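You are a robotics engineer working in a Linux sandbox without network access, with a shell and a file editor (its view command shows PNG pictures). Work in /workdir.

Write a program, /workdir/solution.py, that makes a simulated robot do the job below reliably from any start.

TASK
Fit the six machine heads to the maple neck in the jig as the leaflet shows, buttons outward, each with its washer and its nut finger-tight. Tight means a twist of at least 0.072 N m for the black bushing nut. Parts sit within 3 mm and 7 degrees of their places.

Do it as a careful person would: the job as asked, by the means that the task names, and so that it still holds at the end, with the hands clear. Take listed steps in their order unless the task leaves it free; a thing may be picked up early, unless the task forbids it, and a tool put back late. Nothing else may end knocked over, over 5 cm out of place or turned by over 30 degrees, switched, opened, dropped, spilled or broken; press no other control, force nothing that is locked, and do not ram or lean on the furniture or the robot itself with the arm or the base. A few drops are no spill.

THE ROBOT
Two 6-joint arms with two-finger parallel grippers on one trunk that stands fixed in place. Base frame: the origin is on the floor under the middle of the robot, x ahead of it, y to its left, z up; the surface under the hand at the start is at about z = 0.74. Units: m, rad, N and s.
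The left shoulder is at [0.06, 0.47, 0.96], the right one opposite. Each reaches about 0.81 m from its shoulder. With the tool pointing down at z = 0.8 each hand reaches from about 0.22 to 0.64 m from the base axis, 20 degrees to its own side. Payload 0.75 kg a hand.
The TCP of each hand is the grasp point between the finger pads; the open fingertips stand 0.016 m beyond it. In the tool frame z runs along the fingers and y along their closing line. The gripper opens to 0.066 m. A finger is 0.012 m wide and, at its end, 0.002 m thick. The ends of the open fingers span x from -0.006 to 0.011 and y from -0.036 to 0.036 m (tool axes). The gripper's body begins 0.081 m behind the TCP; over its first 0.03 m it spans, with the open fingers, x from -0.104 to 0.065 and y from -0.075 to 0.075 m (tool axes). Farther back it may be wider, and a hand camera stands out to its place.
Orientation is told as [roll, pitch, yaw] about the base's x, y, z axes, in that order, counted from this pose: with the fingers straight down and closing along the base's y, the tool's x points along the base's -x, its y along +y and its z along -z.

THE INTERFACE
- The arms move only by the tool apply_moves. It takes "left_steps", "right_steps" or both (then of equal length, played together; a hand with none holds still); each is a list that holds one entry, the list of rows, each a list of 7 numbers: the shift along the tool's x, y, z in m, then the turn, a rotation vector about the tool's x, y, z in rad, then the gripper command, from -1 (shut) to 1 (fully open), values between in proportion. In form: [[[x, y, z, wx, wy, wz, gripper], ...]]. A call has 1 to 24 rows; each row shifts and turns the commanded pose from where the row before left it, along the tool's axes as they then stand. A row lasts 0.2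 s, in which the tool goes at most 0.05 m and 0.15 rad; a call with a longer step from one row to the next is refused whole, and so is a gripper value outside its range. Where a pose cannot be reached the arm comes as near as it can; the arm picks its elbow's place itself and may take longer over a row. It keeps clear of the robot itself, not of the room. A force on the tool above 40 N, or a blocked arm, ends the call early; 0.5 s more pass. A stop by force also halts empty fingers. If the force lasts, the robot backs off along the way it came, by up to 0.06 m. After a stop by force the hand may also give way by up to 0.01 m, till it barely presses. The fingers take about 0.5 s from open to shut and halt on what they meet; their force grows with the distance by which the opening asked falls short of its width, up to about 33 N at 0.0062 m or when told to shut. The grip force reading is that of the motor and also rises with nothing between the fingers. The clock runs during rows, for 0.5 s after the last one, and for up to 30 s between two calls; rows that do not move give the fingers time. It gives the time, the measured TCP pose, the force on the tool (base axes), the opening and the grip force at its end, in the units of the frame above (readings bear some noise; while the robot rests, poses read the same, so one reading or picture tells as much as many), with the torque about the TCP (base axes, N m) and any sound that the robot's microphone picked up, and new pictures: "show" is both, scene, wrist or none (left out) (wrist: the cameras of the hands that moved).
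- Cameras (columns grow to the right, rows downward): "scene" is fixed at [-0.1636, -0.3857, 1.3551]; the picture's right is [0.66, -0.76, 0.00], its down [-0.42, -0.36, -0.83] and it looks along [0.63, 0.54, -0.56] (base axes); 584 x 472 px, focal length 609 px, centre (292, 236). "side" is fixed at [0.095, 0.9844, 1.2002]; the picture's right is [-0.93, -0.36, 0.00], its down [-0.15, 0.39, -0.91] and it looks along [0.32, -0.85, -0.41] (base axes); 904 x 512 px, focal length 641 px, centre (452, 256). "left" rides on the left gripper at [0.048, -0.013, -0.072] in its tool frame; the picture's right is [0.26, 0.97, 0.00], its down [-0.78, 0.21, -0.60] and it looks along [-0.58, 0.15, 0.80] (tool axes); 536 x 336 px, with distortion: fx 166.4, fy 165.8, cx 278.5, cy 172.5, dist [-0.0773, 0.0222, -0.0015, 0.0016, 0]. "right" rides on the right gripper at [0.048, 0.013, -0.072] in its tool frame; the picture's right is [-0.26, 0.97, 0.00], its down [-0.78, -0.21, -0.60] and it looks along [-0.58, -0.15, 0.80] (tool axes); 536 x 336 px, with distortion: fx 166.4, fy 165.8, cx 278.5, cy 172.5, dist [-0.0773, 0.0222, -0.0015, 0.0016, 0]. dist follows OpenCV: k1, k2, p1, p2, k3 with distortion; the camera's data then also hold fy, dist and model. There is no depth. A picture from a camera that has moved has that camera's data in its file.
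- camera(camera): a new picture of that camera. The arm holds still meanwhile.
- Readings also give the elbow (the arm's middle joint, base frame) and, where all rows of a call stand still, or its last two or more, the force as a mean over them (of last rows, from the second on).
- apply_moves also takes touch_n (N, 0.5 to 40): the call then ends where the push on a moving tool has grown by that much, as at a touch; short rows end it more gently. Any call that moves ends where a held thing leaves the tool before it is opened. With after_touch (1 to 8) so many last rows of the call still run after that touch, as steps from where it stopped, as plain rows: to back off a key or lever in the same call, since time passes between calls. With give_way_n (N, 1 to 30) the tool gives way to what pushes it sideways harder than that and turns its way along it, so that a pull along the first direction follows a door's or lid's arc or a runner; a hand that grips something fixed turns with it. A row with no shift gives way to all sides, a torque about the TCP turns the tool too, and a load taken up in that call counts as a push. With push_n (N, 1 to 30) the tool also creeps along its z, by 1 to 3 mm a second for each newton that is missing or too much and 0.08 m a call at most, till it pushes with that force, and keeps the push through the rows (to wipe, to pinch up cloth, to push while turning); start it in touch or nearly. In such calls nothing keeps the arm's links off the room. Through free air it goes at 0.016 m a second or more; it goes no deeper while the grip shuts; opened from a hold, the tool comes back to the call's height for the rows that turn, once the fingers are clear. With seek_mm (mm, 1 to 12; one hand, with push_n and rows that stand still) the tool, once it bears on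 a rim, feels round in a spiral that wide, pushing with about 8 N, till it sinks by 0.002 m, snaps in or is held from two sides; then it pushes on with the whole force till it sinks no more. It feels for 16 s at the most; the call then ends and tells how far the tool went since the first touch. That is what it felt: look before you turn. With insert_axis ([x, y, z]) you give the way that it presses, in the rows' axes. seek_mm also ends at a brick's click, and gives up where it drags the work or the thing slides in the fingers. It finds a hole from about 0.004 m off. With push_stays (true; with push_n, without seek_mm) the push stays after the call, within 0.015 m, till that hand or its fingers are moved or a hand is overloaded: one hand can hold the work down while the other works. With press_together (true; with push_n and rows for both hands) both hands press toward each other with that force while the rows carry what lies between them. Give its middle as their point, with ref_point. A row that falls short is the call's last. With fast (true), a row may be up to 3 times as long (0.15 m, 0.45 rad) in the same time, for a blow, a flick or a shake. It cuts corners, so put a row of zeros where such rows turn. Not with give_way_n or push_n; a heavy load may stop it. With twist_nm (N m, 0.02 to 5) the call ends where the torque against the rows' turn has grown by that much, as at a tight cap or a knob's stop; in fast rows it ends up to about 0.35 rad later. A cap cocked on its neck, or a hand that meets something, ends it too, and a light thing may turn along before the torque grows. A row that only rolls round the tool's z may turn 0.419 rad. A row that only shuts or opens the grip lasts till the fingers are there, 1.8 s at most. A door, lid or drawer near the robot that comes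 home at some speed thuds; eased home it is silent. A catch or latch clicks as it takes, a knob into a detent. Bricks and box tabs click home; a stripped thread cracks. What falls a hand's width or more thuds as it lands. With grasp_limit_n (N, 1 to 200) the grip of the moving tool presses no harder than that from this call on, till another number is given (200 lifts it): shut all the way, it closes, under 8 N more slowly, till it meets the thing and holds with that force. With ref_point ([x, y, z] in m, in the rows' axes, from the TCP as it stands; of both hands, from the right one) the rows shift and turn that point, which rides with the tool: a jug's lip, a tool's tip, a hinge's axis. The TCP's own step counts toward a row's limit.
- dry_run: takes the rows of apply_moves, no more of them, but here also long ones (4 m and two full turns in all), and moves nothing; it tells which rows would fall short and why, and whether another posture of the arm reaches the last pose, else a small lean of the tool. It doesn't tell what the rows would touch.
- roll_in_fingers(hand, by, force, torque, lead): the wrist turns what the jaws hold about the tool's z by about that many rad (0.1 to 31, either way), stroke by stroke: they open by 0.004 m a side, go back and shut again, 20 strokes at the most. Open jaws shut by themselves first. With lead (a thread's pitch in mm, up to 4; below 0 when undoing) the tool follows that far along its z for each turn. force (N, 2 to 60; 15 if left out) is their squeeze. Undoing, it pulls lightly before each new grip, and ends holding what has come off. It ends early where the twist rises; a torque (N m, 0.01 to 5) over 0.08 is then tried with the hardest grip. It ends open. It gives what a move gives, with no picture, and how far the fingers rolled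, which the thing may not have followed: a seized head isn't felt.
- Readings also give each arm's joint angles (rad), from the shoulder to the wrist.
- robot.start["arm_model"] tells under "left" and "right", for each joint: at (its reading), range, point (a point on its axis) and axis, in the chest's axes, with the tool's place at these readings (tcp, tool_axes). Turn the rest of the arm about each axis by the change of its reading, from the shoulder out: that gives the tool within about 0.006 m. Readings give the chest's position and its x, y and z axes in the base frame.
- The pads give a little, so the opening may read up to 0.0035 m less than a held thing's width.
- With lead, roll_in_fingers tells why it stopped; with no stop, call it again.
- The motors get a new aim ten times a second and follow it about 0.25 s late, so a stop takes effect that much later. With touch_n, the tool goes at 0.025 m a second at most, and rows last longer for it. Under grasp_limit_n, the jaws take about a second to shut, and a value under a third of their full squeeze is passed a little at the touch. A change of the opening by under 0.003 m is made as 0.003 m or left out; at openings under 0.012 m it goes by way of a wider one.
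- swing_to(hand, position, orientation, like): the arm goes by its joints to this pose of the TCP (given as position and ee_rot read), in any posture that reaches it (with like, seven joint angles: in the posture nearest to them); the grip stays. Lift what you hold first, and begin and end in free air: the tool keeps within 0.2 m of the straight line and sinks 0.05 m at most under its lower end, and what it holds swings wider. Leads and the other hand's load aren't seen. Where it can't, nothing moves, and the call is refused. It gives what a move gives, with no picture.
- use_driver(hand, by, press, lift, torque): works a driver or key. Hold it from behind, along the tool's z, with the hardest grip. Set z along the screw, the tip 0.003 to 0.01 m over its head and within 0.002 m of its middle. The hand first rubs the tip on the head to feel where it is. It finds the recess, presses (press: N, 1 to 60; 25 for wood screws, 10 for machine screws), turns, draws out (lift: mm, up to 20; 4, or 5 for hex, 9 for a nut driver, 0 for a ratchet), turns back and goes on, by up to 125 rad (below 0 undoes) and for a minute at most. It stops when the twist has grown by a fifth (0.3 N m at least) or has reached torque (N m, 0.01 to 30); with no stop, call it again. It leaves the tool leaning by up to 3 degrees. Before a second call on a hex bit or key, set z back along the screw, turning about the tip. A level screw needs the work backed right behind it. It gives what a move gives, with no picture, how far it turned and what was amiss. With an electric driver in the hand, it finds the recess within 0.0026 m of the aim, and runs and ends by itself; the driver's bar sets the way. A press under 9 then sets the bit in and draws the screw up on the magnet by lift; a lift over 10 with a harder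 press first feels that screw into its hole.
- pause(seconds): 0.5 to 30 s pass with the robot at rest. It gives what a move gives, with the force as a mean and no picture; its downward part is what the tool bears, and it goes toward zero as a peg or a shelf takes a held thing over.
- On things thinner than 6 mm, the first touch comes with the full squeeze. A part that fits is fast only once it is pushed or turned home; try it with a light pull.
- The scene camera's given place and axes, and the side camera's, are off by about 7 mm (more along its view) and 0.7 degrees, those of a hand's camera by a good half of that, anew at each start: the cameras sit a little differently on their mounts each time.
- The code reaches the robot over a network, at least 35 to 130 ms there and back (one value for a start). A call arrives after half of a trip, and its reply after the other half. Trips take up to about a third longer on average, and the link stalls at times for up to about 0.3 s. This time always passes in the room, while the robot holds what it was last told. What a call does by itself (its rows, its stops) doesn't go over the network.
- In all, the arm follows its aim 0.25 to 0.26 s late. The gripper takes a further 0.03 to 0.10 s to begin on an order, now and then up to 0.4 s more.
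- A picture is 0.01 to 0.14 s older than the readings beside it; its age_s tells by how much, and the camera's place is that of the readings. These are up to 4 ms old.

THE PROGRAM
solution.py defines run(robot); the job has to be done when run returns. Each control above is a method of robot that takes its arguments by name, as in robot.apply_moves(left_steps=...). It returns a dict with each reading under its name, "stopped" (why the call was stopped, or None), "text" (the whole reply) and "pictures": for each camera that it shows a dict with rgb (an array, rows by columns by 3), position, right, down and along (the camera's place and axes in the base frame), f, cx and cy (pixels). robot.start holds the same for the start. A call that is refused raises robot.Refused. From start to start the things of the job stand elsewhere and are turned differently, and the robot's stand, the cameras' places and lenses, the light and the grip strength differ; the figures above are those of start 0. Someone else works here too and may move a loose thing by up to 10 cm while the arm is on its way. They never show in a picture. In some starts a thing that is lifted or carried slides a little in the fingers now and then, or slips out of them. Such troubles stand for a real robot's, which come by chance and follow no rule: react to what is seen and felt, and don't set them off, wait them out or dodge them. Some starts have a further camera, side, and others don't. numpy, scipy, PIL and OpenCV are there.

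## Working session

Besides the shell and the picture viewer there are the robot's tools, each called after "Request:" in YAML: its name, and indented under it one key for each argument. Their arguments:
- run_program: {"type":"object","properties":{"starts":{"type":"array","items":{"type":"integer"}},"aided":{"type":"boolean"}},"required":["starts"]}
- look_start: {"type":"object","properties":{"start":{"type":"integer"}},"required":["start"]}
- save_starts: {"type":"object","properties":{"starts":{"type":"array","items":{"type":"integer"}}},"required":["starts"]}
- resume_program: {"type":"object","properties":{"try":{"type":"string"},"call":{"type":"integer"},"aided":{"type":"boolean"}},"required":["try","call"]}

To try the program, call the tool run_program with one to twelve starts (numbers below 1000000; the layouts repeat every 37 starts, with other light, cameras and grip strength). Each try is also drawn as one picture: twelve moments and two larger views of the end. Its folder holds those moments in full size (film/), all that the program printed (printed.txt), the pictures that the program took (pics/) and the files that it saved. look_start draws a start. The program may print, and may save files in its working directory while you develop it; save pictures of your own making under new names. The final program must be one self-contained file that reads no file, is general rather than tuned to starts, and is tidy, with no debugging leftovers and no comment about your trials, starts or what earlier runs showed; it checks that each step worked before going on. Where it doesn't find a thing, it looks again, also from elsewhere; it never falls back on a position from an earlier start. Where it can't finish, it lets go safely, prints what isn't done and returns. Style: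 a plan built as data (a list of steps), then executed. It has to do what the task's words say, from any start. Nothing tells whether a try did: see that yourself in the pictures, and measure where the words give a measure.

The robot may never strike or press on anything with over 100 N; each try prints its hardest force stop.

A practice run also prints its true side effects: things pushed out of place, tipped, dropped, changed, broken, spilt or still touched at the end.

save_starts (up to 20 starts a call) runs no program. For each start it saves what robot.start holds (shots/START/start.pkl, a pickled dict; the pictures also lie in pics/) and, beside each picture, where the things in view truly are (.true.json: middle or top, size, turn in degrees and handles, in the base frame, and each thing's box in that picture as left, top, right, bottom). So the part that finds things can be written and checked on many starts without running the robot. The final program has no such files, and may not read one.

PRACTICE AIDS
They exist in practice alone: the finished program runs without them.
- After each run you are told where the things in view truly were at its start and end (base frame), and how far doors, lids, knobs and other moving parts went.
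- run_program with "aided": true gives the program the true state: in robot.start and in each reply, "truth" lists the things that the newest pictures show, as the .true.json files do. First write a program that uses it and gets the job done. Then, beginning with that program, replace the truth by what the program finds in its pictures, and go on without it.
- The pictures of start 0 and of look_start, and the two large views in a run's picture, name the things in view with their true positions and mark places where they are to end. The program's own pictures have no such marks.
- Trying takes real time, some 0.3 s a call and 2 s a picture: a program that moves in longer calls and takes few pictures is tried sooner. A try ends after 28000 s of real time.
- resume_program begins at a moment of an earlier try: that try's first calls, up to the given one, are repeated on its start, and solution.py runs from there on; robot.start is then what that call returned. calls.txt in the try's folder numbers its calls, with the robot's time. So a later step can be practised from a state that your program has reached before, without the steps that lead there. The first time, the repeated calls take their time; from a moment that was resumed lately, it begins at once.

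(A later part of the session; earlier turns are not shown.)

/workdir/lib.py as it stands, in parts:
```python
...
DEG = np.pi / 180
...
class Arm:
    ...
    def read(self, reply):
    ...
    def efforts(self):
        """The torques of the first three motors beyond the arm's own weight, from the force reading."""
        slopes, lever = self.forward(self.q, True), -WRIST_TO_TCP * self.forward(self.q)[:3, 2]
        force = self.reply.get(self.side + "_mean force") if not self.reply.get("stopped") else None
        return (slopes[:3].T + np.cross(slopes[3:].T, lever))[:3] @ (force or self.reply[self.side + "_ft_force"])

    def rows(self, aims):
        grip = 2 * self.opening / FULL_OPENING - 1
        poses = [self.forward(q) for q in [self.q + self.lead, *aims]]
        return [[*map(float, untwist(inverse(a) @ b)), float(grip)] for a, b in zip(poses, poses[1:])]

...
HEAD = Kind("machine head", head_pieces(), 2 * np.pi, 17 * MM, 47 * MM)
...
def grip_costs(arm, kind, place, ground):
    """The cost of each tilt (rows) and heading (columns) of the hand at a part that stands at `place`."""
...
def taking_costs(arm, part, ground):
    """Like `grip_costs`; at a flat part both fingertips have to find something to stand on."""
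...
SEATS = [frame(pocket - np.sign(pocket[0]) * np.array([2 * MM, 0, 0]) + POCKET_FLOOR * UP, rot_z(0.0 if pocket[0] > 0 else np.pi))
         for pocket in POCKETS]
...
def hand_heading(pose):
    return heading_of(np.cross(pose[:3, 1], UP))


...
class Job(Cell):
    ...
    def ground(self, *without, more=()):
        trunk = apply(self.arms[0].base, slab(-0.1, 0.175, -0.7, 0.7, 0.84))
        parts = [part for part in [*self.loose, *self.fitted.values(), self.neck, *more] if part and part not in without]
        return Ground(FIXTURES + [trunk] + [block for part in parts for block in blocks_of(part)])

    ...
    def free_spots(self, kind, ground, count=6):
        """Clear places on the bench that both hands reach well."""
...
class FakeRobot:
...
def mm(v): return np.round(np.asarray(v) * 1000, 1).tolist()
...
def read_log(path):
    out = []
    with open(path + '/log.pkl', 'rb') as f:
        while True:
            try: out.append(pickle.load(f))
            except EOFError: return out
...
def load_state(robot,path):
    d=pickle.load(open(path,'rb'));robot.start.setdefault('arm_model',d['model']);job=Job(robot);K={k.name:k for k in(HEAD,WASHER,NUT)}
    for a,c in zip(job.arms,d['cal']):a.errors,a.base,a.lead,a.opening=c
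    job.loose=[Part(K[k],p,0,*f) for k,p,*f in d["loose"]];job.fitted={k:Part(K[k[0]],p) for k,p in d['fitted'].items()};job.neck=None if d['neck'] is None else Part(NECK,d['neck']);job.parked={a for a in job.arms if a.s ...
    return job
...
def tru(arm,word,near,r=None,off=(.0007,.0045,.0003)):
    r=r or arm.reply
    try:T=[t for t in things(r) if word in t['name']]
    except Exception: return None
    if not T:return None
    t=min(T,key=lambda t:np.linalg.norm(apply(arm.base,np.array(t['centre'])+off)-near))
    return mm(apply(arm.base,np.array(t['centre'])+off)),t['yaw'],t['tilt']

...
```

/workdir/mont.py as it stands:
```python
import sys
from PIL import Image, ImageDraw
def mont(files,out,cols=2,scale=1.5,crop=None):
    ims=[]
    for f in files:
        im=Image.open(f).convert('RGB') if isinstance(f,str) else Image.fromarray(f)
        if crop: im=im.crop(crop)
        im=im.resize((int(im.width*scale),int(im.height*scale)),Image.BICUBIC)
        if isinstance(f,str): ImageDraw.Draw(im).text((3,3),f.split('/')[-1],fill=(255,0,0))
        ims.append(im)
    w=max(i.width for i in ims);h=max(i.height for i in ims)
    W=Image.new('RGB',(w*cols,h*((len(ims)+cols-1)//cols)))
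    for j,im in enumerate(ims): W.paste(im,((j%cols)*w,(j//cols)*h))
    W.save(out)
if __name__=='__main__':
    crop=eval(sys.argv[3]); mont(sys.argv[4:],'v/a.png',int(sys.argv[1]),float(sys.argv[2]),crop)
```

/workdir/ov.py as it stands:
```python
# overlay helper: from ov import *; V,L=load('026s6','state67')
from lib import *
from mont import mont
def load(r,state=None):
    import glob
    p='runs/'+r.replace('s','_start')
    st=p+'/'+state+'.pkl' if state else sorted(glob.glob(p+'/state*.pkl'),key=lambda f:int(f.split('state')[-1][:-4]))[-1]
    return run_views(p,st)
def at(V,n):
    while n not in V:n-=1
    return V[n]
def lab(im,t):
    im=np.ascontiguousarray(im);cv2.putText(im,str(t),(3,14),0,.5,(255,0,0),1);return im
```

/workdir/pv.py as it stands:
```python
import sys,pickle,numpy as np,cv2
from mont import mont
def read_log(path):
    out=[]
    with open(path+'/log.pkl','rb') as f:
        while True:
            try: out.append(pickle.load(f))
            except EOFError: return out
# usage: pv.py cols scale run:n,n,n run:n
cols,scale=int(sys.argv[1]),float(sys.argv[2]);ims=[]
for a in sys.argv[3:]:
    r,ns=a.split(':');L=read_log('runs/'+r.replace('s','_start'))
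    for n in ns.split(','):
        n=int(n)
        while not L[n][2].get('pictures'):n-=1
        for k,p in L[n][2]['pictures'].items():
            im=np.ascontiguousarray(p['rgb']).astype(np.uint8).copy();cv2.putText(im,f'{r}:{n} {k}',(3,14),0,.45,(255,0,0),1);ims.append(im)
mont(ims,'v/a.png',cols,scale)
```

View /workdir/v/a.png

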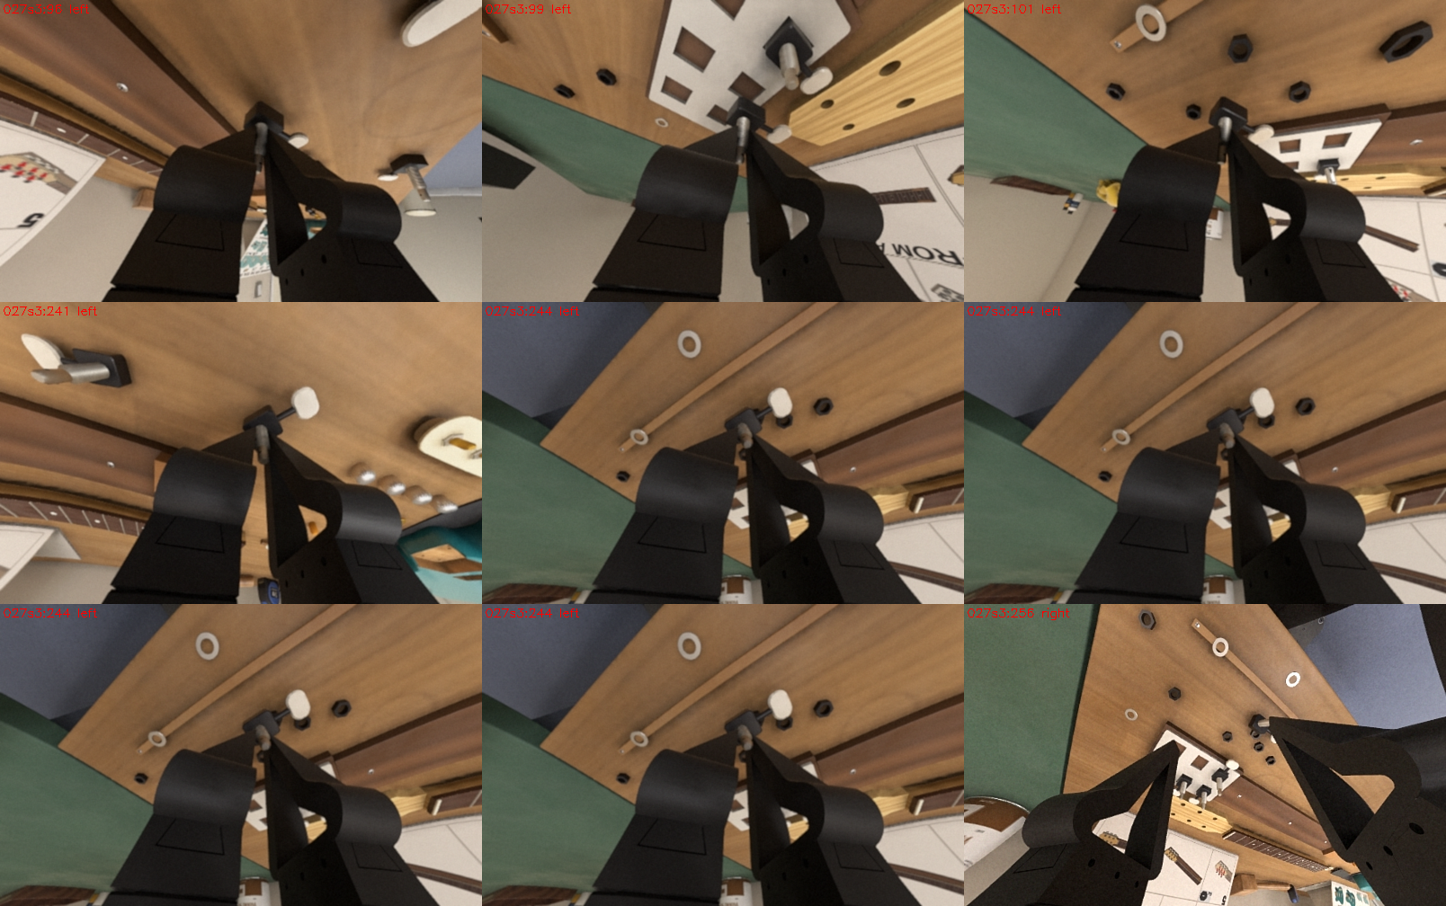

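```bash
cd /workdir; cat > pr.sh <<'EOF'
#!/bin/bash
# pr.sh 027s7 from to [width]
r=$(echo $1 | sed 's/s/_start/'); sed 's/np.float64//g' runs/$r/printed.txt | awk -v a=$2 -v b=$3 '{if (match($0,/^\[[0-9]+\]/)) n=substr($0,2,RLENGTH-2)+0; if (n>=a && n<=b) print}' | grep -v '^ *\.$' | cut -c1-${4:-170}
EOF
chmod +x pr.sh; ./pr.sh 027s7 0 60; echo; ./pr.sh 027s23 200 330 | grep -v touch
```

```text
[0] == find the jig 0
[6] == calibrate the arms on the jig 24
[26] == find the parts 100
[39] neck 0.87 [126.6, 61.4, -0.0, -4.5, -3.5, 13.7] 0.99
[39] survey [0, 0, 0] []
[39] == make room round the jig 149
[39] == seat machine head 1 149
seat machine head 1: no machine head is found within reach
[39] == recover 149
[39] == seat machine head 1 149
[52] survey [0, 1, 0] [('head', [-203.6, 296.4, -0.3], (0.88), '')]
seat machine head 1: no machine head is found within reach
[52] == recover 227
[52] == seat machine head 1 227

[200]     [-0.3, -0.4, 0.4, -0.2, 0.1, -0.1] [-0.1 -2.8 -0.2] ([30.0, -40.6, 36.5], -90.0, 0)
[208]   shows machine head [22.0, 42.0] 0.83 ([31.8, 44.4, 35.5], -90.0, 0)
[208]   shows machine head [22.0, 0.0] 0.84 ([31.4, 1.4, 35.5], -91.0, 0)
[208] == seat machine head 5 599
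[208] carry machine head 4.2 left 12 38 -102 [-154.0, 489.9, 0.5] [-130.0, 75.0, 0.0]
[211]   hover [-0.5, 0.3, -0.0] 0.87 0.87 ([-170.1, 485.3, 23.5], 117.0, 0)
[216]   gripped 7.8 [2.1, -0.5, 15.5]
[217]   in hand [0.2, 0.1, -0.1] [ 1.  1. -0.] 0.82 7.8 [-156.2, 489.8, 14.3] ([-172.1, 485.4, 38.5], 117.0, 1)
[220]   in hand [0.1, 0.0, -0.2] [-0. -1.  0.] 0.93 7.8 [-130.9, 75.5, 31.6] ([-141.8, 94.1, 55.5], 14.0, 2)
[225] carry machine head 0.6 right 12 330 75 [-129.3, 72.6, 0.0] [-22.0, 0.0, 12.0]
[230]   hover [-1.0, 0.1, -0.0] 0.89 0.97 ([-140.8, 91.0, 23.5], 16.0, 0)
[235]   gripped 7.8 [3.3, -1.5, 15.5]
[236]   in hand [0.2, -0.0, 0.3] [-0.  1. -0.] 0.9 7.8 [-130.0, 74.0, 13.5] ([-139.8, 92.0, 37.5], 17.0, 0)
[238]   at seat [-22.2, -0.4, 11.5] 0.69 [-0.0, -0.0, 0.1] 7.8 ([-41.6, 3.1, 70.5], 90.0, 2)
[241]     [-0.2, -0.0, 7.0, -0.2, -0.2, -0.1] [ 0.3 -1.5 -0.1] ([-44.6, 2.1, 42.5], 89.0, 1)
[242]     [-1.5, -1.3, 3.7, -0.4, 0.3, 0.1] [-0.3 -4.6 -2.5] ([-42.6, 3.1, 39.5], 90.0, 1)
[243]     [-0.1, 0.2, 0.0, 0.4, 0.1, 0.0] [ 0.2 -2.5 -1.1] ([-44.6, 2.1, 35.5], 90.0, 0)
[244]     [-0.7, -0.6, 0.0, -0.2, -0.0, 0.1] [-0.2 -2.8 -1.5] ([-43.6, 2.1, 36.5], 90.0, 1)
[252]   shows machine head [22.0, 0.0] 0.83 ([31.4, 1.4, 35.5], -91.0, 0)
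[252]   shows machine head [-22.0, 0.0] 0.84 ([-43.6, 2.1, 35.5], 90.0, 0)
[252] == seat machine head 6 701
[252] carry machine head 4.0 left 12 60 -126 [-188.5, 432.6, 0.2] [-130.0, 75.0, 0.0]
[255]   hover [-0.5, -0.0, 0.0] 0.89 0.92 ([-201.7, 423.6, 23.5], 140.0, 0)
[260]   gripped 7.8 [3.6, 1.2, 16.7]
[261]   in hand [-0.2, 0.1, -0.4] [ 1. -0.  1.] 0.94 7.8 [-186.2, 431.0, 17.3] ([-198.7, 422.6, 40.5], 140.0, 1)
[264]   in hand [-0.9, -0.1, 4.2] [-0. -1. -2.] 0.28 4.6 [-130.7, 72.0, 27.5] ([-139.8, 90.0, 27.5], 13.0, 26)
[281] looked round [-130.0, 75.0, 0.0] [0, 0, 0] [('head', [-128.8, 72.3, 0.2], (1.0), ''), ('nut', [-103.0, 141.7, -0.1], (1.0), ''), ('nut', [-107.8, 105.6, -0.1], (1.0
[281] carry machine head 0.3 right 6 338 77 [-128.8, 72.3, 0.2] [-22.0, -42.0, 12.0]
[285]   hover [-0.4, 0.1, -0.0] 0.92 0.98 ([-138.8, 91.0, 23.5], 13.0, 0)
[290]   gripped 7.8 [1.7, 1.9, 13.4]
[291]   in hand [0.1, 0.1, 0.5] [1. 1. 1.] 0.95 7.8 [-131.1, 69.9, 12.7] ([-139.8, 89.0, 37.5], 12.0, 1)
[293]   at seat [-22.6, -42.8, 11.9] 0.67 [-0.1, 0.0, 0.3] 7.8 ([-42.0, -40.9, 69.5], 89.0, 2)
[304]     [-0.3, 0.4, 7.2, -0.3, -0.0, -0.1] [-0.3  1.4  0.8] ([-45.0, -40.9, 43.5], 90.0, 0)
[305]     [-0.0, -0.4, -0.1, -0.1, 0.1, -0.0] [ 0.2 -2.6 -0.4] ([-45.0, -40.9, 36.5], 90.0, 0)
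[313]   shows machine head [22.0, 0.0] 0.85 ([31.4, 1.4, 35.5], -91.0, 0)
[313]   shows machine head [-22.0, 0.0] 0.84 ([-43.6, 2.1, 35.5], 90.0, 0)
[313]   shows machine head [-22.0, -42.0] 0.76 ([-45.0, -40.9, 35.5], 90.0, 0)
[313] == lay the heel on its rest 842
[315] neck 0.78 [130.5, -16.3, 0.2, -5.3, -5.9, 17.9] 1.0
[315] hold 0.67 0.52 0 12
[318] hover [1.8, 0.1, 0.9, 2.7, -0.3, -5.2] 0.96
[322] gripped 53.7 [0.6, -0.6, 1.1]
[323]   carried [0.7, -1.1, -0.4] [-0.6, -3.7, -0.7] [-0.2  4.9  0.5] 23 53.7 None
[324]   carried [0.9, -5.1, -0.8] [2.4, -3.8, -5.6] [0.7 4.8 0.2] 20 53.7 None
[325]   carried [-1.6, -2.1, -1.4] [-2.0, 8.0, -1.2] [-0.1  4.9  2. ] 10 53.7 None
[326]   carried [1.5, -0.9, 1.8] [-1.2, -3.0, -5.0] [0.4 4.6 0.1] 15 53.7 None
[327]   carried [-0.3, 0.4, 1.7] [2.5, 1.8, -1.5] [ 0.5 -0.6 -0.3] 2 53.7 None
```

```bash
cd /workdir; ./pr.sh 027s23 328 400 | grep -v touch | head -50; cat > t40.py <<'EOF'
from ov import *
import glob
r=sys.argv[1];p='runs/'+r.replace('s','_start');L=read_log(p);R=FakeRobot(L[0][2]);job=load_state(R,p+'/state39.pkl')
print(mm(job.arms[0].root),mm(job.arms[1].root))
g=job.ground()
for seat in SEATS:
    print(mm(seat[:2,3]),[(a.side,round(float(c.min()),1),np.isfinite(c).sum(1).tolist()) for a in job.arms for c in [grip_costs(a,HEAD,seat[:3,3],g)]])
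for p in job.loose:
    if p.kind is HEAD:print(mm(p.place),round(p.yaw/DEG),[(a.side,round(float(c.min()),1),np.isfinite(c).sum(1).tolist()) for a in job.arms for c in [taking_costs(a,p,job.ground(p))]])
print([mm(s) for s in job.free_spots(HEAD,g)])
for s in job.free_spots(HEAD,g):print(mm(s),[(a.side,round(float(c.min()),1),np.isfinite(c).sum(1).tolist()) for a in job.arms for c in [grip_costs(a,HEAD,s,g)]])
EOF
python3 t40.py 027s7
```

```text
[332] neck 0.74 [97.1, 122.3, 3.8, 47.6, 10.2, 233.8] 1.0
[332] == lower the neck over the posts 879
[332] hold 0.57 0.17 30 3
[333] hover [0.3, 1.7, 1.2, -0.7, 0.4, -2.5] 0.92
[337] gripped 43.5 [0.1, 1.5, -3.0]
[340]   carried [0.8, -0.6, -1.3] [-0.8, -1.1, 1.1] [0.5 4.8 0.4] 20 43.5 None
[341]   carried [-0.2, 2.0, -4.9] [9.8, 1.8, -0.6] [-0.9  5.4  0.4] 20 43.2 None
[342]   carried [-0.3, 1.0, -1.6] [5.4, -2.9, -6.4] [-0.1  5.4  0.4] 17 43.2 None
[343]   seen [-2.1, 123.6, 73.6, -110.1, 7.3, 3.6] expected [-0.6, -1.3, 0.1] 0.96 ([-6.2, 363.8, 60.5], -90.0, 7)
[344]   carried [-1.6, 2.0, -2.0] [2.9, 1.8, 3.0] [-0.1  0.5  2. ] 16 43.2 None
[345]   seen [-0.5, 1.3, 72.4, -81.7, 4.4, 5.5] expected [0.5, -0.7, -1.2] 0.95 ([-6.4, 242.8, 66.5], -90.0, 5)
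[346]   carried [1.6, 0.5, 0.6] [0.7, 1.2, 3.3] [ 0.1 -0.4  1.2] 13 43.2 None
[351]   seen [0.2, 0.5, 67.7, -73.2, -0.4, 5.3] expected [-0.3, 0.2, -0.6] 0.94 ([-5.4, 241.8, 63.5], -90.0, 4)
[352]   carried [0.2, 0.3, 0.2] [1.2, 0.5, -0.2] [0.1 0.2 1.7] 14 43.2 None
[353]   seen [-1.3, 0.7, 62.0, -64.0, 5.2, 2.2] expected [-1.4, 0.4, -4.0] 0.91 ([-6.4, 241.8, 60.5], -90.0, 4)
[354]   carried [-0.4, 0.9, -3.8] [7.9, 5.7, -1.1] [0.3 6.1 2.4] 12 43.2 None
[359]   seen [3.6, -1.0, 70.6, -78.2, -8.4, 9.6] expected [2.1, -0.0, 1.8] 0.94 ([-3.4, 239.8, 65.5], -90.0, 5)
[360]   carried [0.6, -1.6, 0.7] [-1.9, -2.6, 0.5] [0.3 0.1 2. ] 17 43.2 None
[361]   seen [0.3, -1.6, 55.3, -51.3, -2.1, 2.6] expected [-0.4, 0.0, -1.7] 0.88 ([-4.4, 239.8, 56.5], -90.0, 3)
[362]   carried [0.2, -0.8, -0.2] [0.4, -3.0, -0.3] [0.2 0.3 1.2] 10 43.2 None
[363]   seen [0.7, -0.7, 48.8, -40.6, -4.9, 1.6] expected [0.5, 0.0, -1.0] 0.79 ([-4.4, 240.8, 52.5], -90.0, 2)
[364]   carried [2.1, -1.5, 5.5] [-7.6, -7.3, 2.5] [-0.3 -1.7  0.9] 16 43.2 None
[365]   seen [1.9, -1.8, 45.5, -37.3, -69.9, 5.4] expected [-0.6, -0.3, -1.3] 0.78 ([-3.4, 239.8, 51.5], -90.0, 2)
[365]   shake 0.04
[367]   seen [-0.2, -1.3, 33.9, -17.6, -51.0, -5.6] expected [0.1, 0.2, -1.2] 0.84 ([-2.4, 239.7, 45.5], -90.0, 3)
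[368]   carried [2.8, -3.3, 9.1] [-13.6, -18.4, -1.2] [-0.  -2.9 -0.1] 19 43.2 None
[369]   seen [3.1, -4.0, 41.3, -20.3, -49.9, -3.9] expected [0.4, -0.6, -0.1] 0.78 ([1.6, 237.7, 50.5], -90.0, 5)
[369]   shake 0.03
[371]   seen [0.3, -0.6, 25.2, -1.3, -50.2, -15.6] expected [1.4, 1.1, -2.5] 0.88 ([1.6, 240.7, 41.5], -91.0, 5)
lower the neck over the posts: the left hand does not reach [0.  0.2 0. ]
[371] == recover 940
[396]   shows machine head [22.0, 42.0] 0.26 ([30.8, 43.4, 35.5], -91.0, 0)
[396]   shows machine head [22.0, 0.0] 0.23 ([30.4, 1.4, 35.5], -90.0, 0)
[396]   shows machine head [-22.0, 42.0] 0.43 ([-44.2, 44.1, 35.5], 89.0, 0)
[396]   shows machine head [22.0, -42.0] 0.2 ([31.0, -40.6, 35.5], -90.0, 0)
[396]   shows machine head [-22.0, 0.0] 0.44 ([-44.6, 2.1, 35.5], 90.0, 0)
[396]   shows machine head [-22.0, -42.0] 0.3 ([-44.0, -39.9, 35.5], 90.0, 0)
[396]   amiss ('machine head', 2) [-22.0, -42.0, -12.0, 0.0, 0.0, 0.0] 0.0
[396]   shows pocket [22.0, 42.0] 0.0 ([30.8, 43.4, 35.5], -91.0, 0)
[396]   amiss ('machine head', 1) [-22.0, 0.0, -12.0, 0.0, 0.0, 0.0] 0.0
[396]   shows pocket [22.0, 0.0] 0.0 ([30.4, 1.4, 35.5], -90.0, 0)
[396]   amiss ('machine head', 5) [-0.3, 0.5, 2.8, 53.6, 104.0, -24.1] 0.45
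[396]   shows pocket [-22.0, 42.0] 0.16 ([-44.2, 44.1, 35.5], 89.0, 0)
[396]   amiss ('machine head', 0) [-22.0, 42.0, -12.0, 0.0, 0.0, 0.0] 0.0
[396]   shows pocket [22.0, -42.0] 0.0 ([31.0, -40.6, 35.5], -90.0, 0)
[396]   amiss ('machine head', 4) [-0.4, 0.6, 2.8, 22.2, 104.7, -10.8] 0.51
[396]   shows pocket [-22.0, 0.0] 0.15 ([-44.6, 2.1, 35.5], 90.0, 0)
[396]   amiss ('machine head', 3) [0.1, 0.8, 2.4, -61.2, 1.9, -98.8] 0.4
[396]   shows pocket [-22.0, -42.0] 0.26 ([-44.0, -39.9, 35.5], 90.0, 0)
seat machine head 1: a machine head does not sit in its pocket
[-553.4, 514.6, 219.9] [-553.8, -425.4, 219.9]
[22.0, -42.0] [('left', inf, [0, 0, 0, 0, 0, 0, 0, 0, 0]), ('right', 1.1, [0, 0, 0, 0, 0, 6, 10, 10, 12])]
[22.0, 0.0] [('left', inf, [0, 0, 0, 0, 0, 0, 0, 0, 0]), ('right', 1.7, [0, 0, 0, 0, 0, 0, 3, 7, 8])]
[22.0, 42.0] [('left', inf, [0, 0, 0, 0, 0, 0, 0, 0, 0]), ('right', 3.0, [0, 0, 0, 0, 0, 0, 0, 0, 2])]
[-22.0, -42.0] [('left', inf, [0, 0, 0, 0, 0, 0, 0, 0, 0]), ('right', 0.6, [0, 0, 0, 7, 12, 14, 15, 15, 13])]
[-22.0, 0.0] [('left', 2.9, [0, 0, 0, 0, 0, 0, 0, 0, 3]), ('right', 0.8, [0, 0, 0, 0, 3, 9, 11, 12, 13])]
[-22.0, 42.0] [('left', 1.6, [0, 0, 0, 0, 0, 0, 4, 8, 8]), ('right', 1.5, [0, 0, 0, 0, 0, 0, 6, 8, 10])]
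[-57.5, 653.2, -1.1] -37 [('left', 0.0, [46, 46, 46, 46, 43, 35, 28, 24, 14]), ('right', inf, [0, 0, 0, 0, 0, 0, 0, 0, 0])]
[-111.2, 377.8, 0.0] 64 [('left', 0.0, [45, 45, 45, 45, 45, 43, 43, 30, 19]), ('right', inf, [0, 0, 0, 0, 0, 0, 0, 0, 0])]
[-128.5, 313.5, 0.2] -77 [('left', 0.0, [45, 45, 45, 45, 45, 43, 42, 36, 32]), ('right', inf, [0, 0, 0, 0, 0, 0, 0, 0, 0])]
[-154.4, 473.6, -1.2] -168 [('left', 0.0, [46, 45, 45, 45, 44, 42, 39, 30, 25]), ('right', inf, [0, 0, 0, 0, 0, 0, 0, 0, 0])]
[-112.8, 486.6, 0.2] 83 [('left', 0.0, [45, 45, 45, 45, 45, 42, 36, 31, 22]), ('right', inf, [0, 0, 0, 0, 0, 0, 0, 0, 0])]
[-203.5, 295.5, 0.1] 12 [('left', 0.0, [45, 45, 45, 45, 44, 42, 43, 40, 35]), ('right', inf, [0, 0, 0, 0, 0, 0, 0, 0, 0])]
[[-115.0, 90.0, 0.0], [-115.0, 120.0, 0.0], [-130.0, -60.0, 0.0], [-100.0, -60.0, 0.0], [-130.0, -90.0, 0.0], [-130.0, 15.0, 0.0]]
[-115.0, 90.0, 0.0] [('left', 0.2, [0, 13, 19, 20, 20, 20, 20, 18, 18]), ('right', 0.8, [0, 0, 0, 0, 4, 9, 11, 12, 11])]
[-115.0, 120.0, 0.0] [('left', 0.1, [45, 30, 26, 24, 24, 23, 22, 20, 21]), ('right', 1.3, [0, 0, 0, 0, 0, 0, 7, 9, 10])]
[-130.0, -60.0, 0.0] [('left', 1.9, [0, 0, 0, 0, 0, 0, 1, 6, 7]), ('right', 0.0, [46, 46, 42, 33, 30, 28, 25, 23, 24])]
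[-100.0, -60.0, 0.0] [('left', 2.9, [0, 0, 0, 0, 0, 0, 0, 0, 4]), ('right', 0.1, [45, 38, 29, 27, 25, 24, 23, 21, 21])]
[-130.0, -90.0, 0.0] [('left', 3.1, [0, 0, 0, 0, 0, 0, 0, 0, 1]), ('right', 0.0, [45, 45, 45, 41, 34, 31, 27, 25, 25])]
[-130.0, 15.0, 0.0] [('left', 0.6, [0, 0, 0, 6, 12, 14, 14, 15, 13]), ('right', 0.2, [0, 13, 19, 20, 20, 20, 20, 18, 17])]
```

```bash
cd /workdir; cat > calls.py <<'EOF'
# calls.py 027s23 from to [word]: pose of the moved hand per call
from ov import *
import glob
r=sys.argv[1];a,b=int(sys.argv[2]),int(sys.argv[3]);p='runs/'+r.replace('s','_start');L=read_log(p);R=FakeRobot(L[0][2])
job=load_state(R,sorted(glob.glob(p+'/state*.pkl'),key=lambda f:int(f.split('state')[-1][:-4]))[-1])
for n in range(a,min(b+1,len(L))):
    name,kw,rep=L[n];arm=job.arms['right_steps' in kw];arm.read(rep);P=arm.pose;rows=kw[arm.side+'_steps'][0]
    t=tru(arm,sys.argv[4],P[:3,3],rep) if len(sys.argv)>4 and rep.get('pictures') else ''
    print(n,round(rep['t']),arm.side[0],len(rows),mm(P[:3,3]),'hd',round(hand_heading(P)/DEG),'tilt',round(np.arccos(-P[2,2])/DEG),'roll',round(np.arcsin(P[2,1])/DEG,1),'w',mm(arm.width),round((rows[-1][6]+1)*33),np.round(arm.efforts(),1),'P'*bool(rep.get('pictures')),(rep['stopped'] or '')[:90],rep.get('sound') or '',t)
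EOF
python3 calls.py 027s23 364 392 neck; python3 pv.py 3 0.9 027s23:359,361,363,365,369,371
```

```text
364 925 l 3 [2.3, 171.0, 46.0] hd -90 tilt 35 roll 4.1 w 43.2 0 [-0.3 -1.7  0.9]    
365 926 r 2 [6.2, -39.4, 157.7] hd 7 tilt 12 roll 0.0 w 3.0 4 [-0.1 -0.6 -0.1] P   ([-3.4, 239.8, 51.5], -90.0, 2)
366 931 l 21 [2.2, 171.3, 37.7] hd -90 tilt 34 roll 0.5 w 43.2 0 [0.  6.8 1.1]    
367 932 r 2 [6.1, -39.4, 157.4] hd 7 tilt 12 roll 0.0 w 3.0 4 [-0.  -0.5 -0.1] P   ([-2.4, 239.7, 45.5], -90.0, 3)
368 933 l 2 [5.5, 169.2, 44.0] hd -90 tilt 34 roll -1.3 w 43.2 0 [-0.  -2.9 -0.1]    
369 934 r 2 [6.1, -39.4, 157.3] hd 7 tilt 12 roll 0.0 w 3.0 4 [-0.1 -0.7 -0.2] P   ([1.6, 237.7, 50.5], -90.0, 5)
370 939 l 21 [3.8, 171.4, 32.3] hd -91 tilt 33 roll -3.4 w 42.9 0 [-0.2  6.8  1.5]    
371 940 r 2 [6.2, -39.4, 157.0] hd 7 tilt 12 roll 0.0 w 3.0 4 [ 0.  -0.7 -0.2] P   ([1.6, 240.7, 41.5], -91.0, 5)
372 941 l 1 [3.8, 171.5, 32.2] hd -91 tilt 34 roll -3.2 w 42.9 0 [-0.2  6.2  1.3]    
373 942 l 1 [3.0, 171.8, 30.1] hd -91 tilt 33 roll 0.6 w 42.9 0 [-0.   8.1  0.9]    
374 943 l 3 [-0.2, 173.2, 29.7] hd -90 tilt 34 roll 1.1 w 42.9 0 [0.6 0.5 1.8]  stopped in row 3 (left hand): the force on the tool passed its limit at 40 N (the readings  
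375 944 l 3 [-3.6, 173.7, 31.1] hd -89 tilt 34 roll 2.4 w 42.9 0 [0.  8.5 0.4]    
376 945 l 4 [-4.1, 173.8, 31.5] hd -89 tilt 34 roll 2.2 w 42.9 0 [0.3 0.7 0.7]  stopped in row 3 (left hand): the force on the tool passed its limit at 40 N (the readings  
377 947 l 4 [-5.6, 174.0, 32.5] hd -89 tilt 34 roll 1.7 w 42.9 0 [0.5 0.9 0.7]  stopped in row 4 (left hand): the force on the tool passed its limit at 40 N (the readings  
378 949 l 4 [-7.1, 174.1, 33.1] hd -88 tilt 34 roll 1.2 w 42.9 0 [0.9 1.1 0.7]  stopped in row 4 (left hand): the force on the tool passed its limit at 40 N (the readings  
379 950 l 4 [-9.4, 174.2, 33.6] hd -88 tilt 34 roll 0.5 w 42.9 0 [ 1.  12.6  2.6]    
380 951 l 16 [-10.4, 173.8, 34.0] hd -88 tilt 34 roll 0.7 w 42.9 0 [1.1 1.4 2. ]  stopped in row 2 (left hand): the force on the tool passed its limit at 40 N (the readings  
381 953 l 18 [-13.2, 173.7, 34.7] hd -88 tilt 35 roll 1.3 w 42.9 0 [0.5 1.3 0.6]  stopped in row 8 (left hand): the force on the tool passed its limit at 40 N (the readings  
382 957 l 18 [-6.5, 177.4, 32.8] hd -87 tilt 32 roll 2.0 w 42.7 0 [0.4 1.7 0.1]  stopped in row 15 (left hand): the arm was blocked; the commanded pose is now the measured  
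383 960 l 17 [-5.6, 177.9, 31.8] hd -87 tilt 31 roll 2.3 w 42.7 0 [-0.2  1.3 -0.2]  stopped in row 15 (left hand): the arm was blocked; the commanded pose is now the measured  
384 964 l 17 [-6.7, 177.3, 30.6] hd -87 tilt 31 roll 2.1 w 42.7 0 [0.5 1.2 0.4]  stopped in row 14 (left hand): the arm was blocked; the commanded pose is now the measured  
385 964 l 1 [-6.7, 177.3, 30.6] hd -87 tilt 31 roll 2.1 w 42.7 0 [-0.1  0.5  0.3]    
386 966 l 1 [-6.4, 177.9, 30.2] hd -87 tilt 30 roll 2.2 w 65.6 66 [0.2 0.2 0.3]    
387 967 l 4 [-8.5, 180.4, 90.1] hd -87 tilt 30 roll 1.4 w 65.6 66 [0.1 3.3 1.2]    
388 973 r 24 [-185.6, -256.7, 264.4] hd 1 tilt 2 roll 0.5 w 3.0 4 [ 0.1  1.5 -1.1]    
389 974 r 2 [-212.2, -272.2, 260.7] hd 0 tilt 1 roll 0.4 w 3.0 4 [ 0.1  1.4 -1.1]    
390 975 l 2 [-7.9, 180.1, 97.4] hd -87 tilt 30 roll 1.7 w 65.6 66 [-0.2  3.1  0.2]    
391 979 l 19 [-20.2, 35.7, 79.8] hd -49 tilt 35 roll -0.3 w 65.6 66 [-0.2 -1.5 -0.3] P   ([-11.4, 240.8, 38.5], -88.0, 0)
392 980 l 3 [-21.7, 35.0, 110.7] hd -49 tilt 35 roll -0.6 w 65.6 66 [-0.   3.5  1.5]    
```

View /workdir/v/a.png

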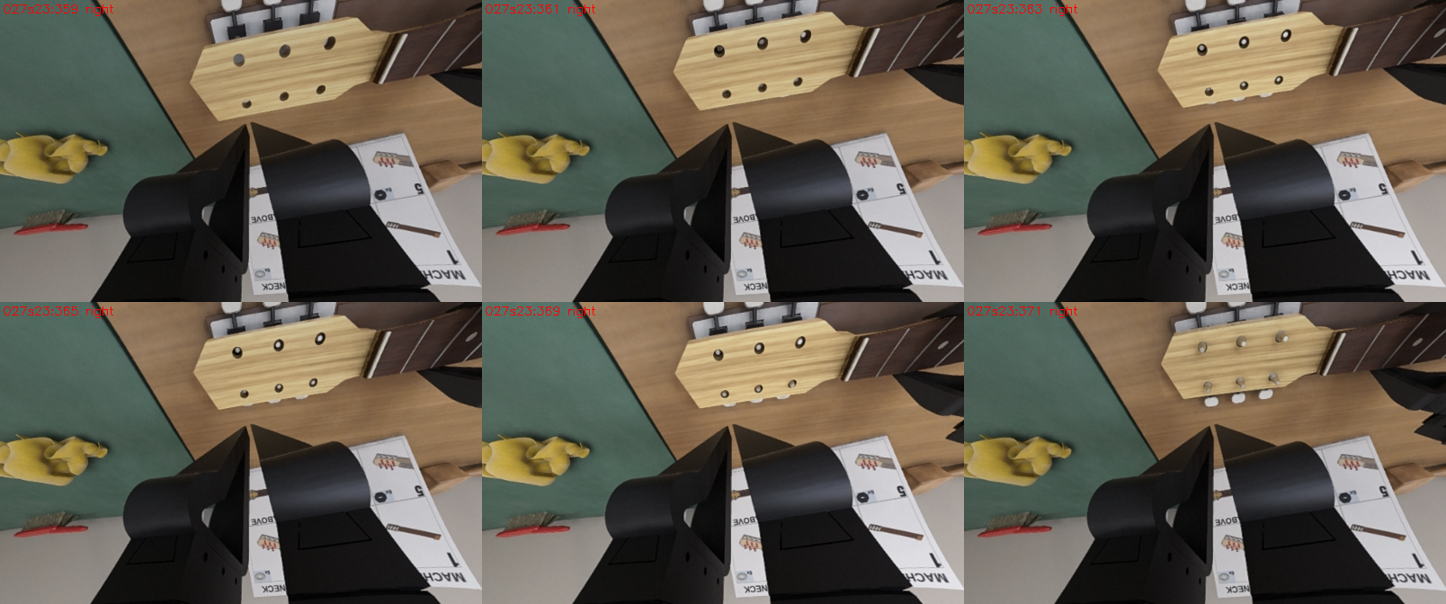

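```bash
cd /workdir; for s in 17 22 25 27; do echo "--- $s"; r=runs/027_start$s/printed.txt; a=$(grep -m1 '== fit washer 1' $r | sed 's/^\[\([0-9]*\)\].*/\1/'); b=$(grep -m1 '== fit washer 6' $r | sed 's/^\[\([0-9]*\)\].*/\1/'); echo $a $b;done; ./pr.sh 027s27 340 560 150 | grep -v 'touch\|survey'
```

```text
--- 17
326 578
--- 22
336 579
--- 25
355 673
--- 27
313 656
[345]   pressed [1.1, 2.0, 44.6] [ 0.1  2.1 -0.4]
[348]   on post washer [-0.0, -0.5, 38.0] 2 1.0 ([22.4, -36.0, 40.3], 65.0, 0)
[348] == fit washer 2 789
[348] carry washer 2.4 left 36 330 -7 [-122.1, -55.0, -0.2] [22.0, 0.0, 38.0]
[353]   hover [-0.4, -0.4, 0.0] 0.96 1.0 ([-121.5, -48.5, 1.3], 64.0, 0)
[358]   near [-1.7, 0.3, 0.8] 0.96
[361]   near [0.3, 0.0, 0.1] 0.96
[362]   gripped 0.4 [5.9, 0.5, -0.5]
[370] looked round [-124.0, -55.1, 0.8] [0, 1, 0] [('nut', [-94.9, -100.1, -0.1], (1.0), ''), ('nut', [-103.6, -145.3, -0.0], (1.0), ''), ('sher', [-1
fit washer 2: the fingers missed the washer
[370] == recover 844
[370] == fit washer 2 844
[370] carry washer 2.5 left 36 352 -30 [-80.7, 44.7, -0.5] [22.0, 0.0, 38.0]
[372]   hover [-0.7, 0.1, 0.0] 0.88 0.96 ([-80.9, 51.7, 1.3], 93.0, 0)
[379]   near [-1.5, -0.2, 0.8] 0.95
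[384]   near [0.4, 0.0, -0.1] 0.91
[385]   gripped 0.0 [4.5, 2.5, 0.4]
[395] looked round [-82.5, 44.6, 0.7] [0, 1, 0] [('nut', [-126.3, 111.3, 0.1], (1.0), ''), ('nut', [-109.5, 149.7, 0.2], (1.0), ''), ('sher', [-163.1,
fit washer 2: the fingers missed the washer
[395] == recover 902
[395] == fit washer 2 902
[395] carry washer 2.5 left 36 68 -105 [-127.2, 190.9, 0.0] [22.0, 0.0, 38.0]
[397]   hover [-0.2, -0.3, -0.0] 0.95 0.98 ([-127.4, 197.5, 1.3], 62.0, 0)
[403]   near [-0.4, -1.1, 0.7] 1.0
[404]   gripped 0.0 [3.5, 0.1, 0.9]
[409] looked round [-127.8, 189.5, 0.7] [0, 0, 0] [('nut', [-187.4, 228.6, -0.2], (1.0), ''), ('nut', [-70.9, 186.6, -0.3], (1.0), ''), ('nut', [-126.
fit washer 2: the fingers missed the washer
[409] == recover 936
[409] == fit washer 2 936
[409] carry washer 2.7 right 36 135 -90 [-134.8, -104.2, -0.5] [22.0, 0.0, 38.0]
[412]   hover [-0.1, -0.7, -0.0] 0.97 1.0 ([-134.3, -98.5, 1.3], 55.0, 0)
[417]   near [0.5, -0.6, 0.4] 0.98
[418]   gripped 15.8 [4.5, 0.9, 0.7]
[423]   in hand [-0.2, 0.0, 0.1] [-0.  1.  0.] 0.84 15.8 [23.8, -0.1, 81.9] ([25.3, 8.0, 82.3], -24.0, 1)
[425]   over [-0.8, -1.1, 53.2] [-0.1 -1.2  0.6]
[426]   centred [0.2, -0.3, 54.3] [ 0.1 -0.2  0.5] 15.8
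[429]   on post washer [-0.0, -0.7, 37.9] -5 0.84 ([22.3, 6.0, 40.3], -17.0, 0)
[429] == fit washer 3 980
[429] carry washer 2.7 left 30 300 22 [-113.7, -59.2, -0.8] [22.0, 42.0, 38.0]
[434]   hover [-0.4, -0.5, -0.0] 0.98 0.96 ([-113.5, -53.4, 1.3], 75.0, 0)
[441]   near [-0.6, 0.6, 0.7] 0.96
[442]   gripped 11.6 [5.9, 0.4, 0.5]
[450] looked round [-114.7, -59.0, 0.7] [0, 1, 0] [('nut', [-103.9, -145.4, -0.0], (1.0), ''), ('nut', [-95.0, -100.3, -0.0], (1.0), ''), ('sher', [-7
fit washer 3: the fingers missed the washer
[450] == recover 1031
[450] == fit washer 3 1031
[450] carry washer 2.9 left 30 30 -67 [-123.9, 199.4, -0.5] [22.0, 42.0, 38.0]
[452]   hover [-0.8, -0.1, -0.0] 0.96 1.0 ([-124.4, 206.5, 1.3], 67.0, 0)
[457]   near [-0.0, -0.7, 0.6] 1.0
[458]   gripped 15.8 [5.5, 3.0, -0.2]
[462]   in hand [-0.0, -0.0, 0.1] [ 0.  9. -0.] 0.8 15.8 [22.4, 44.3, 74.8] ([25.1, 50.0, 75.3], -14.0, 0)
[464]   over [0.2, -1.0, 57.1] [ 0.4 -3.3 -1.7]
[470]   centred [-0.4, 0.4, 52.3] [0.3 3.  0.2] 15.8
[473]   on post washer [0.1, -0.5, 38.1] 6 1.0 ([22.2, 49.0, 40.3], -19.0, 0)
[473] == fit washer 4 1072
[473] carry washer 1.9 right 18 22 22 [-163.4, 57.5, 7.5] [-22.0, -42.0, 38.0]
[478]   hover [-0.4, 1.0, 0.0] 0.98 1.0 ([-163.9, 64.4, 9.3], 89.0, 0)
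[483]   near [-0.2, 0.1, 0.4] 0.88
[484]   gripped 15.6 [4.6, -0.1, 0.6]
[488]   in hand [0.1, 0.0, 0.0] [-0.  0.  0.] 0.89 15.6 [-22.7, -43.5, 76.7] ([-21.6, -36.1, 78.3], 112.0, 0)
[492]   over [0.4, -0.1, 54.3] [ 0.2 -1.4 -0.2]
[492]   centred [0.4, -0.1, 54.3] [ 0.2 -1.4 -0.2] 15.6
[495]   on post washer [0.8, -1.0, 38.0] -2 0.84 ([-21.6, -36.1, 40.3], 113.0, 0)
[495] == fit washer 5 1111
[495] carry washer 7.9 left 36 0 -45 [-72.7, 41.4, -0.5] [-22.0, 0.0, 38.0]
[500]   hover [-0.3, -0.1, 0.0] 0.9 0.96 ([-72.8, 48.7, 1.3], 96.0, 0)
[505]   near [-1.1, -0.1, 0.6] 0.91
[506]   gripped 15.8 [5.9, 0.1, -0.6]
[510]   in hand [0.6, -0.0, 0.3] [ 0.  1. -1.] 0.69 15.6 [-23.5, 2.7, 68.1] ([-21.7, 7.9, 69.3], 67.0, 1)
[516]   over [-0.5, 0.3, 52.9] [ 0.5 -2.  -0.1]
[517]   centred [-0.4, 0.2, 53.0] [ 0.2 -1.   0.5] 15.6
[520]   on post washer [-0.2, -0.2, 38.0] -2 0.41 ([-20.7, 5.9, 45.3], 66.0, 34)
[529]   pressed [1.6, 1.4, 42.3] [-0.   2.3 -0.2]
[532]   on post washer [-0.2, -0.2, 38.0] 1 0.31 ([-20.7, 5.9, 45.3], 71.0, 35)
[536]   pressed [0.9, 0.6, 42.4] [0.2 2.2 0. ]
[539]   on post washer [0.2, -0.5, 38.0] -7 0.52 ([-20.7, 5.9, 45.3], 68.0, 36)
[545]   pressed [1.1, 1.2, 46.0] [0.  2.9 0.9]
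[551]   on post washer [0.1, -0.1, 38.0] 1 0.41 ([-20.7, 5.9, 45.3], 71.0, 36)
fit washer 5: the washer does not lie on the headstock
[551] == recover 1219
[551] == fit washer 5 1219
```

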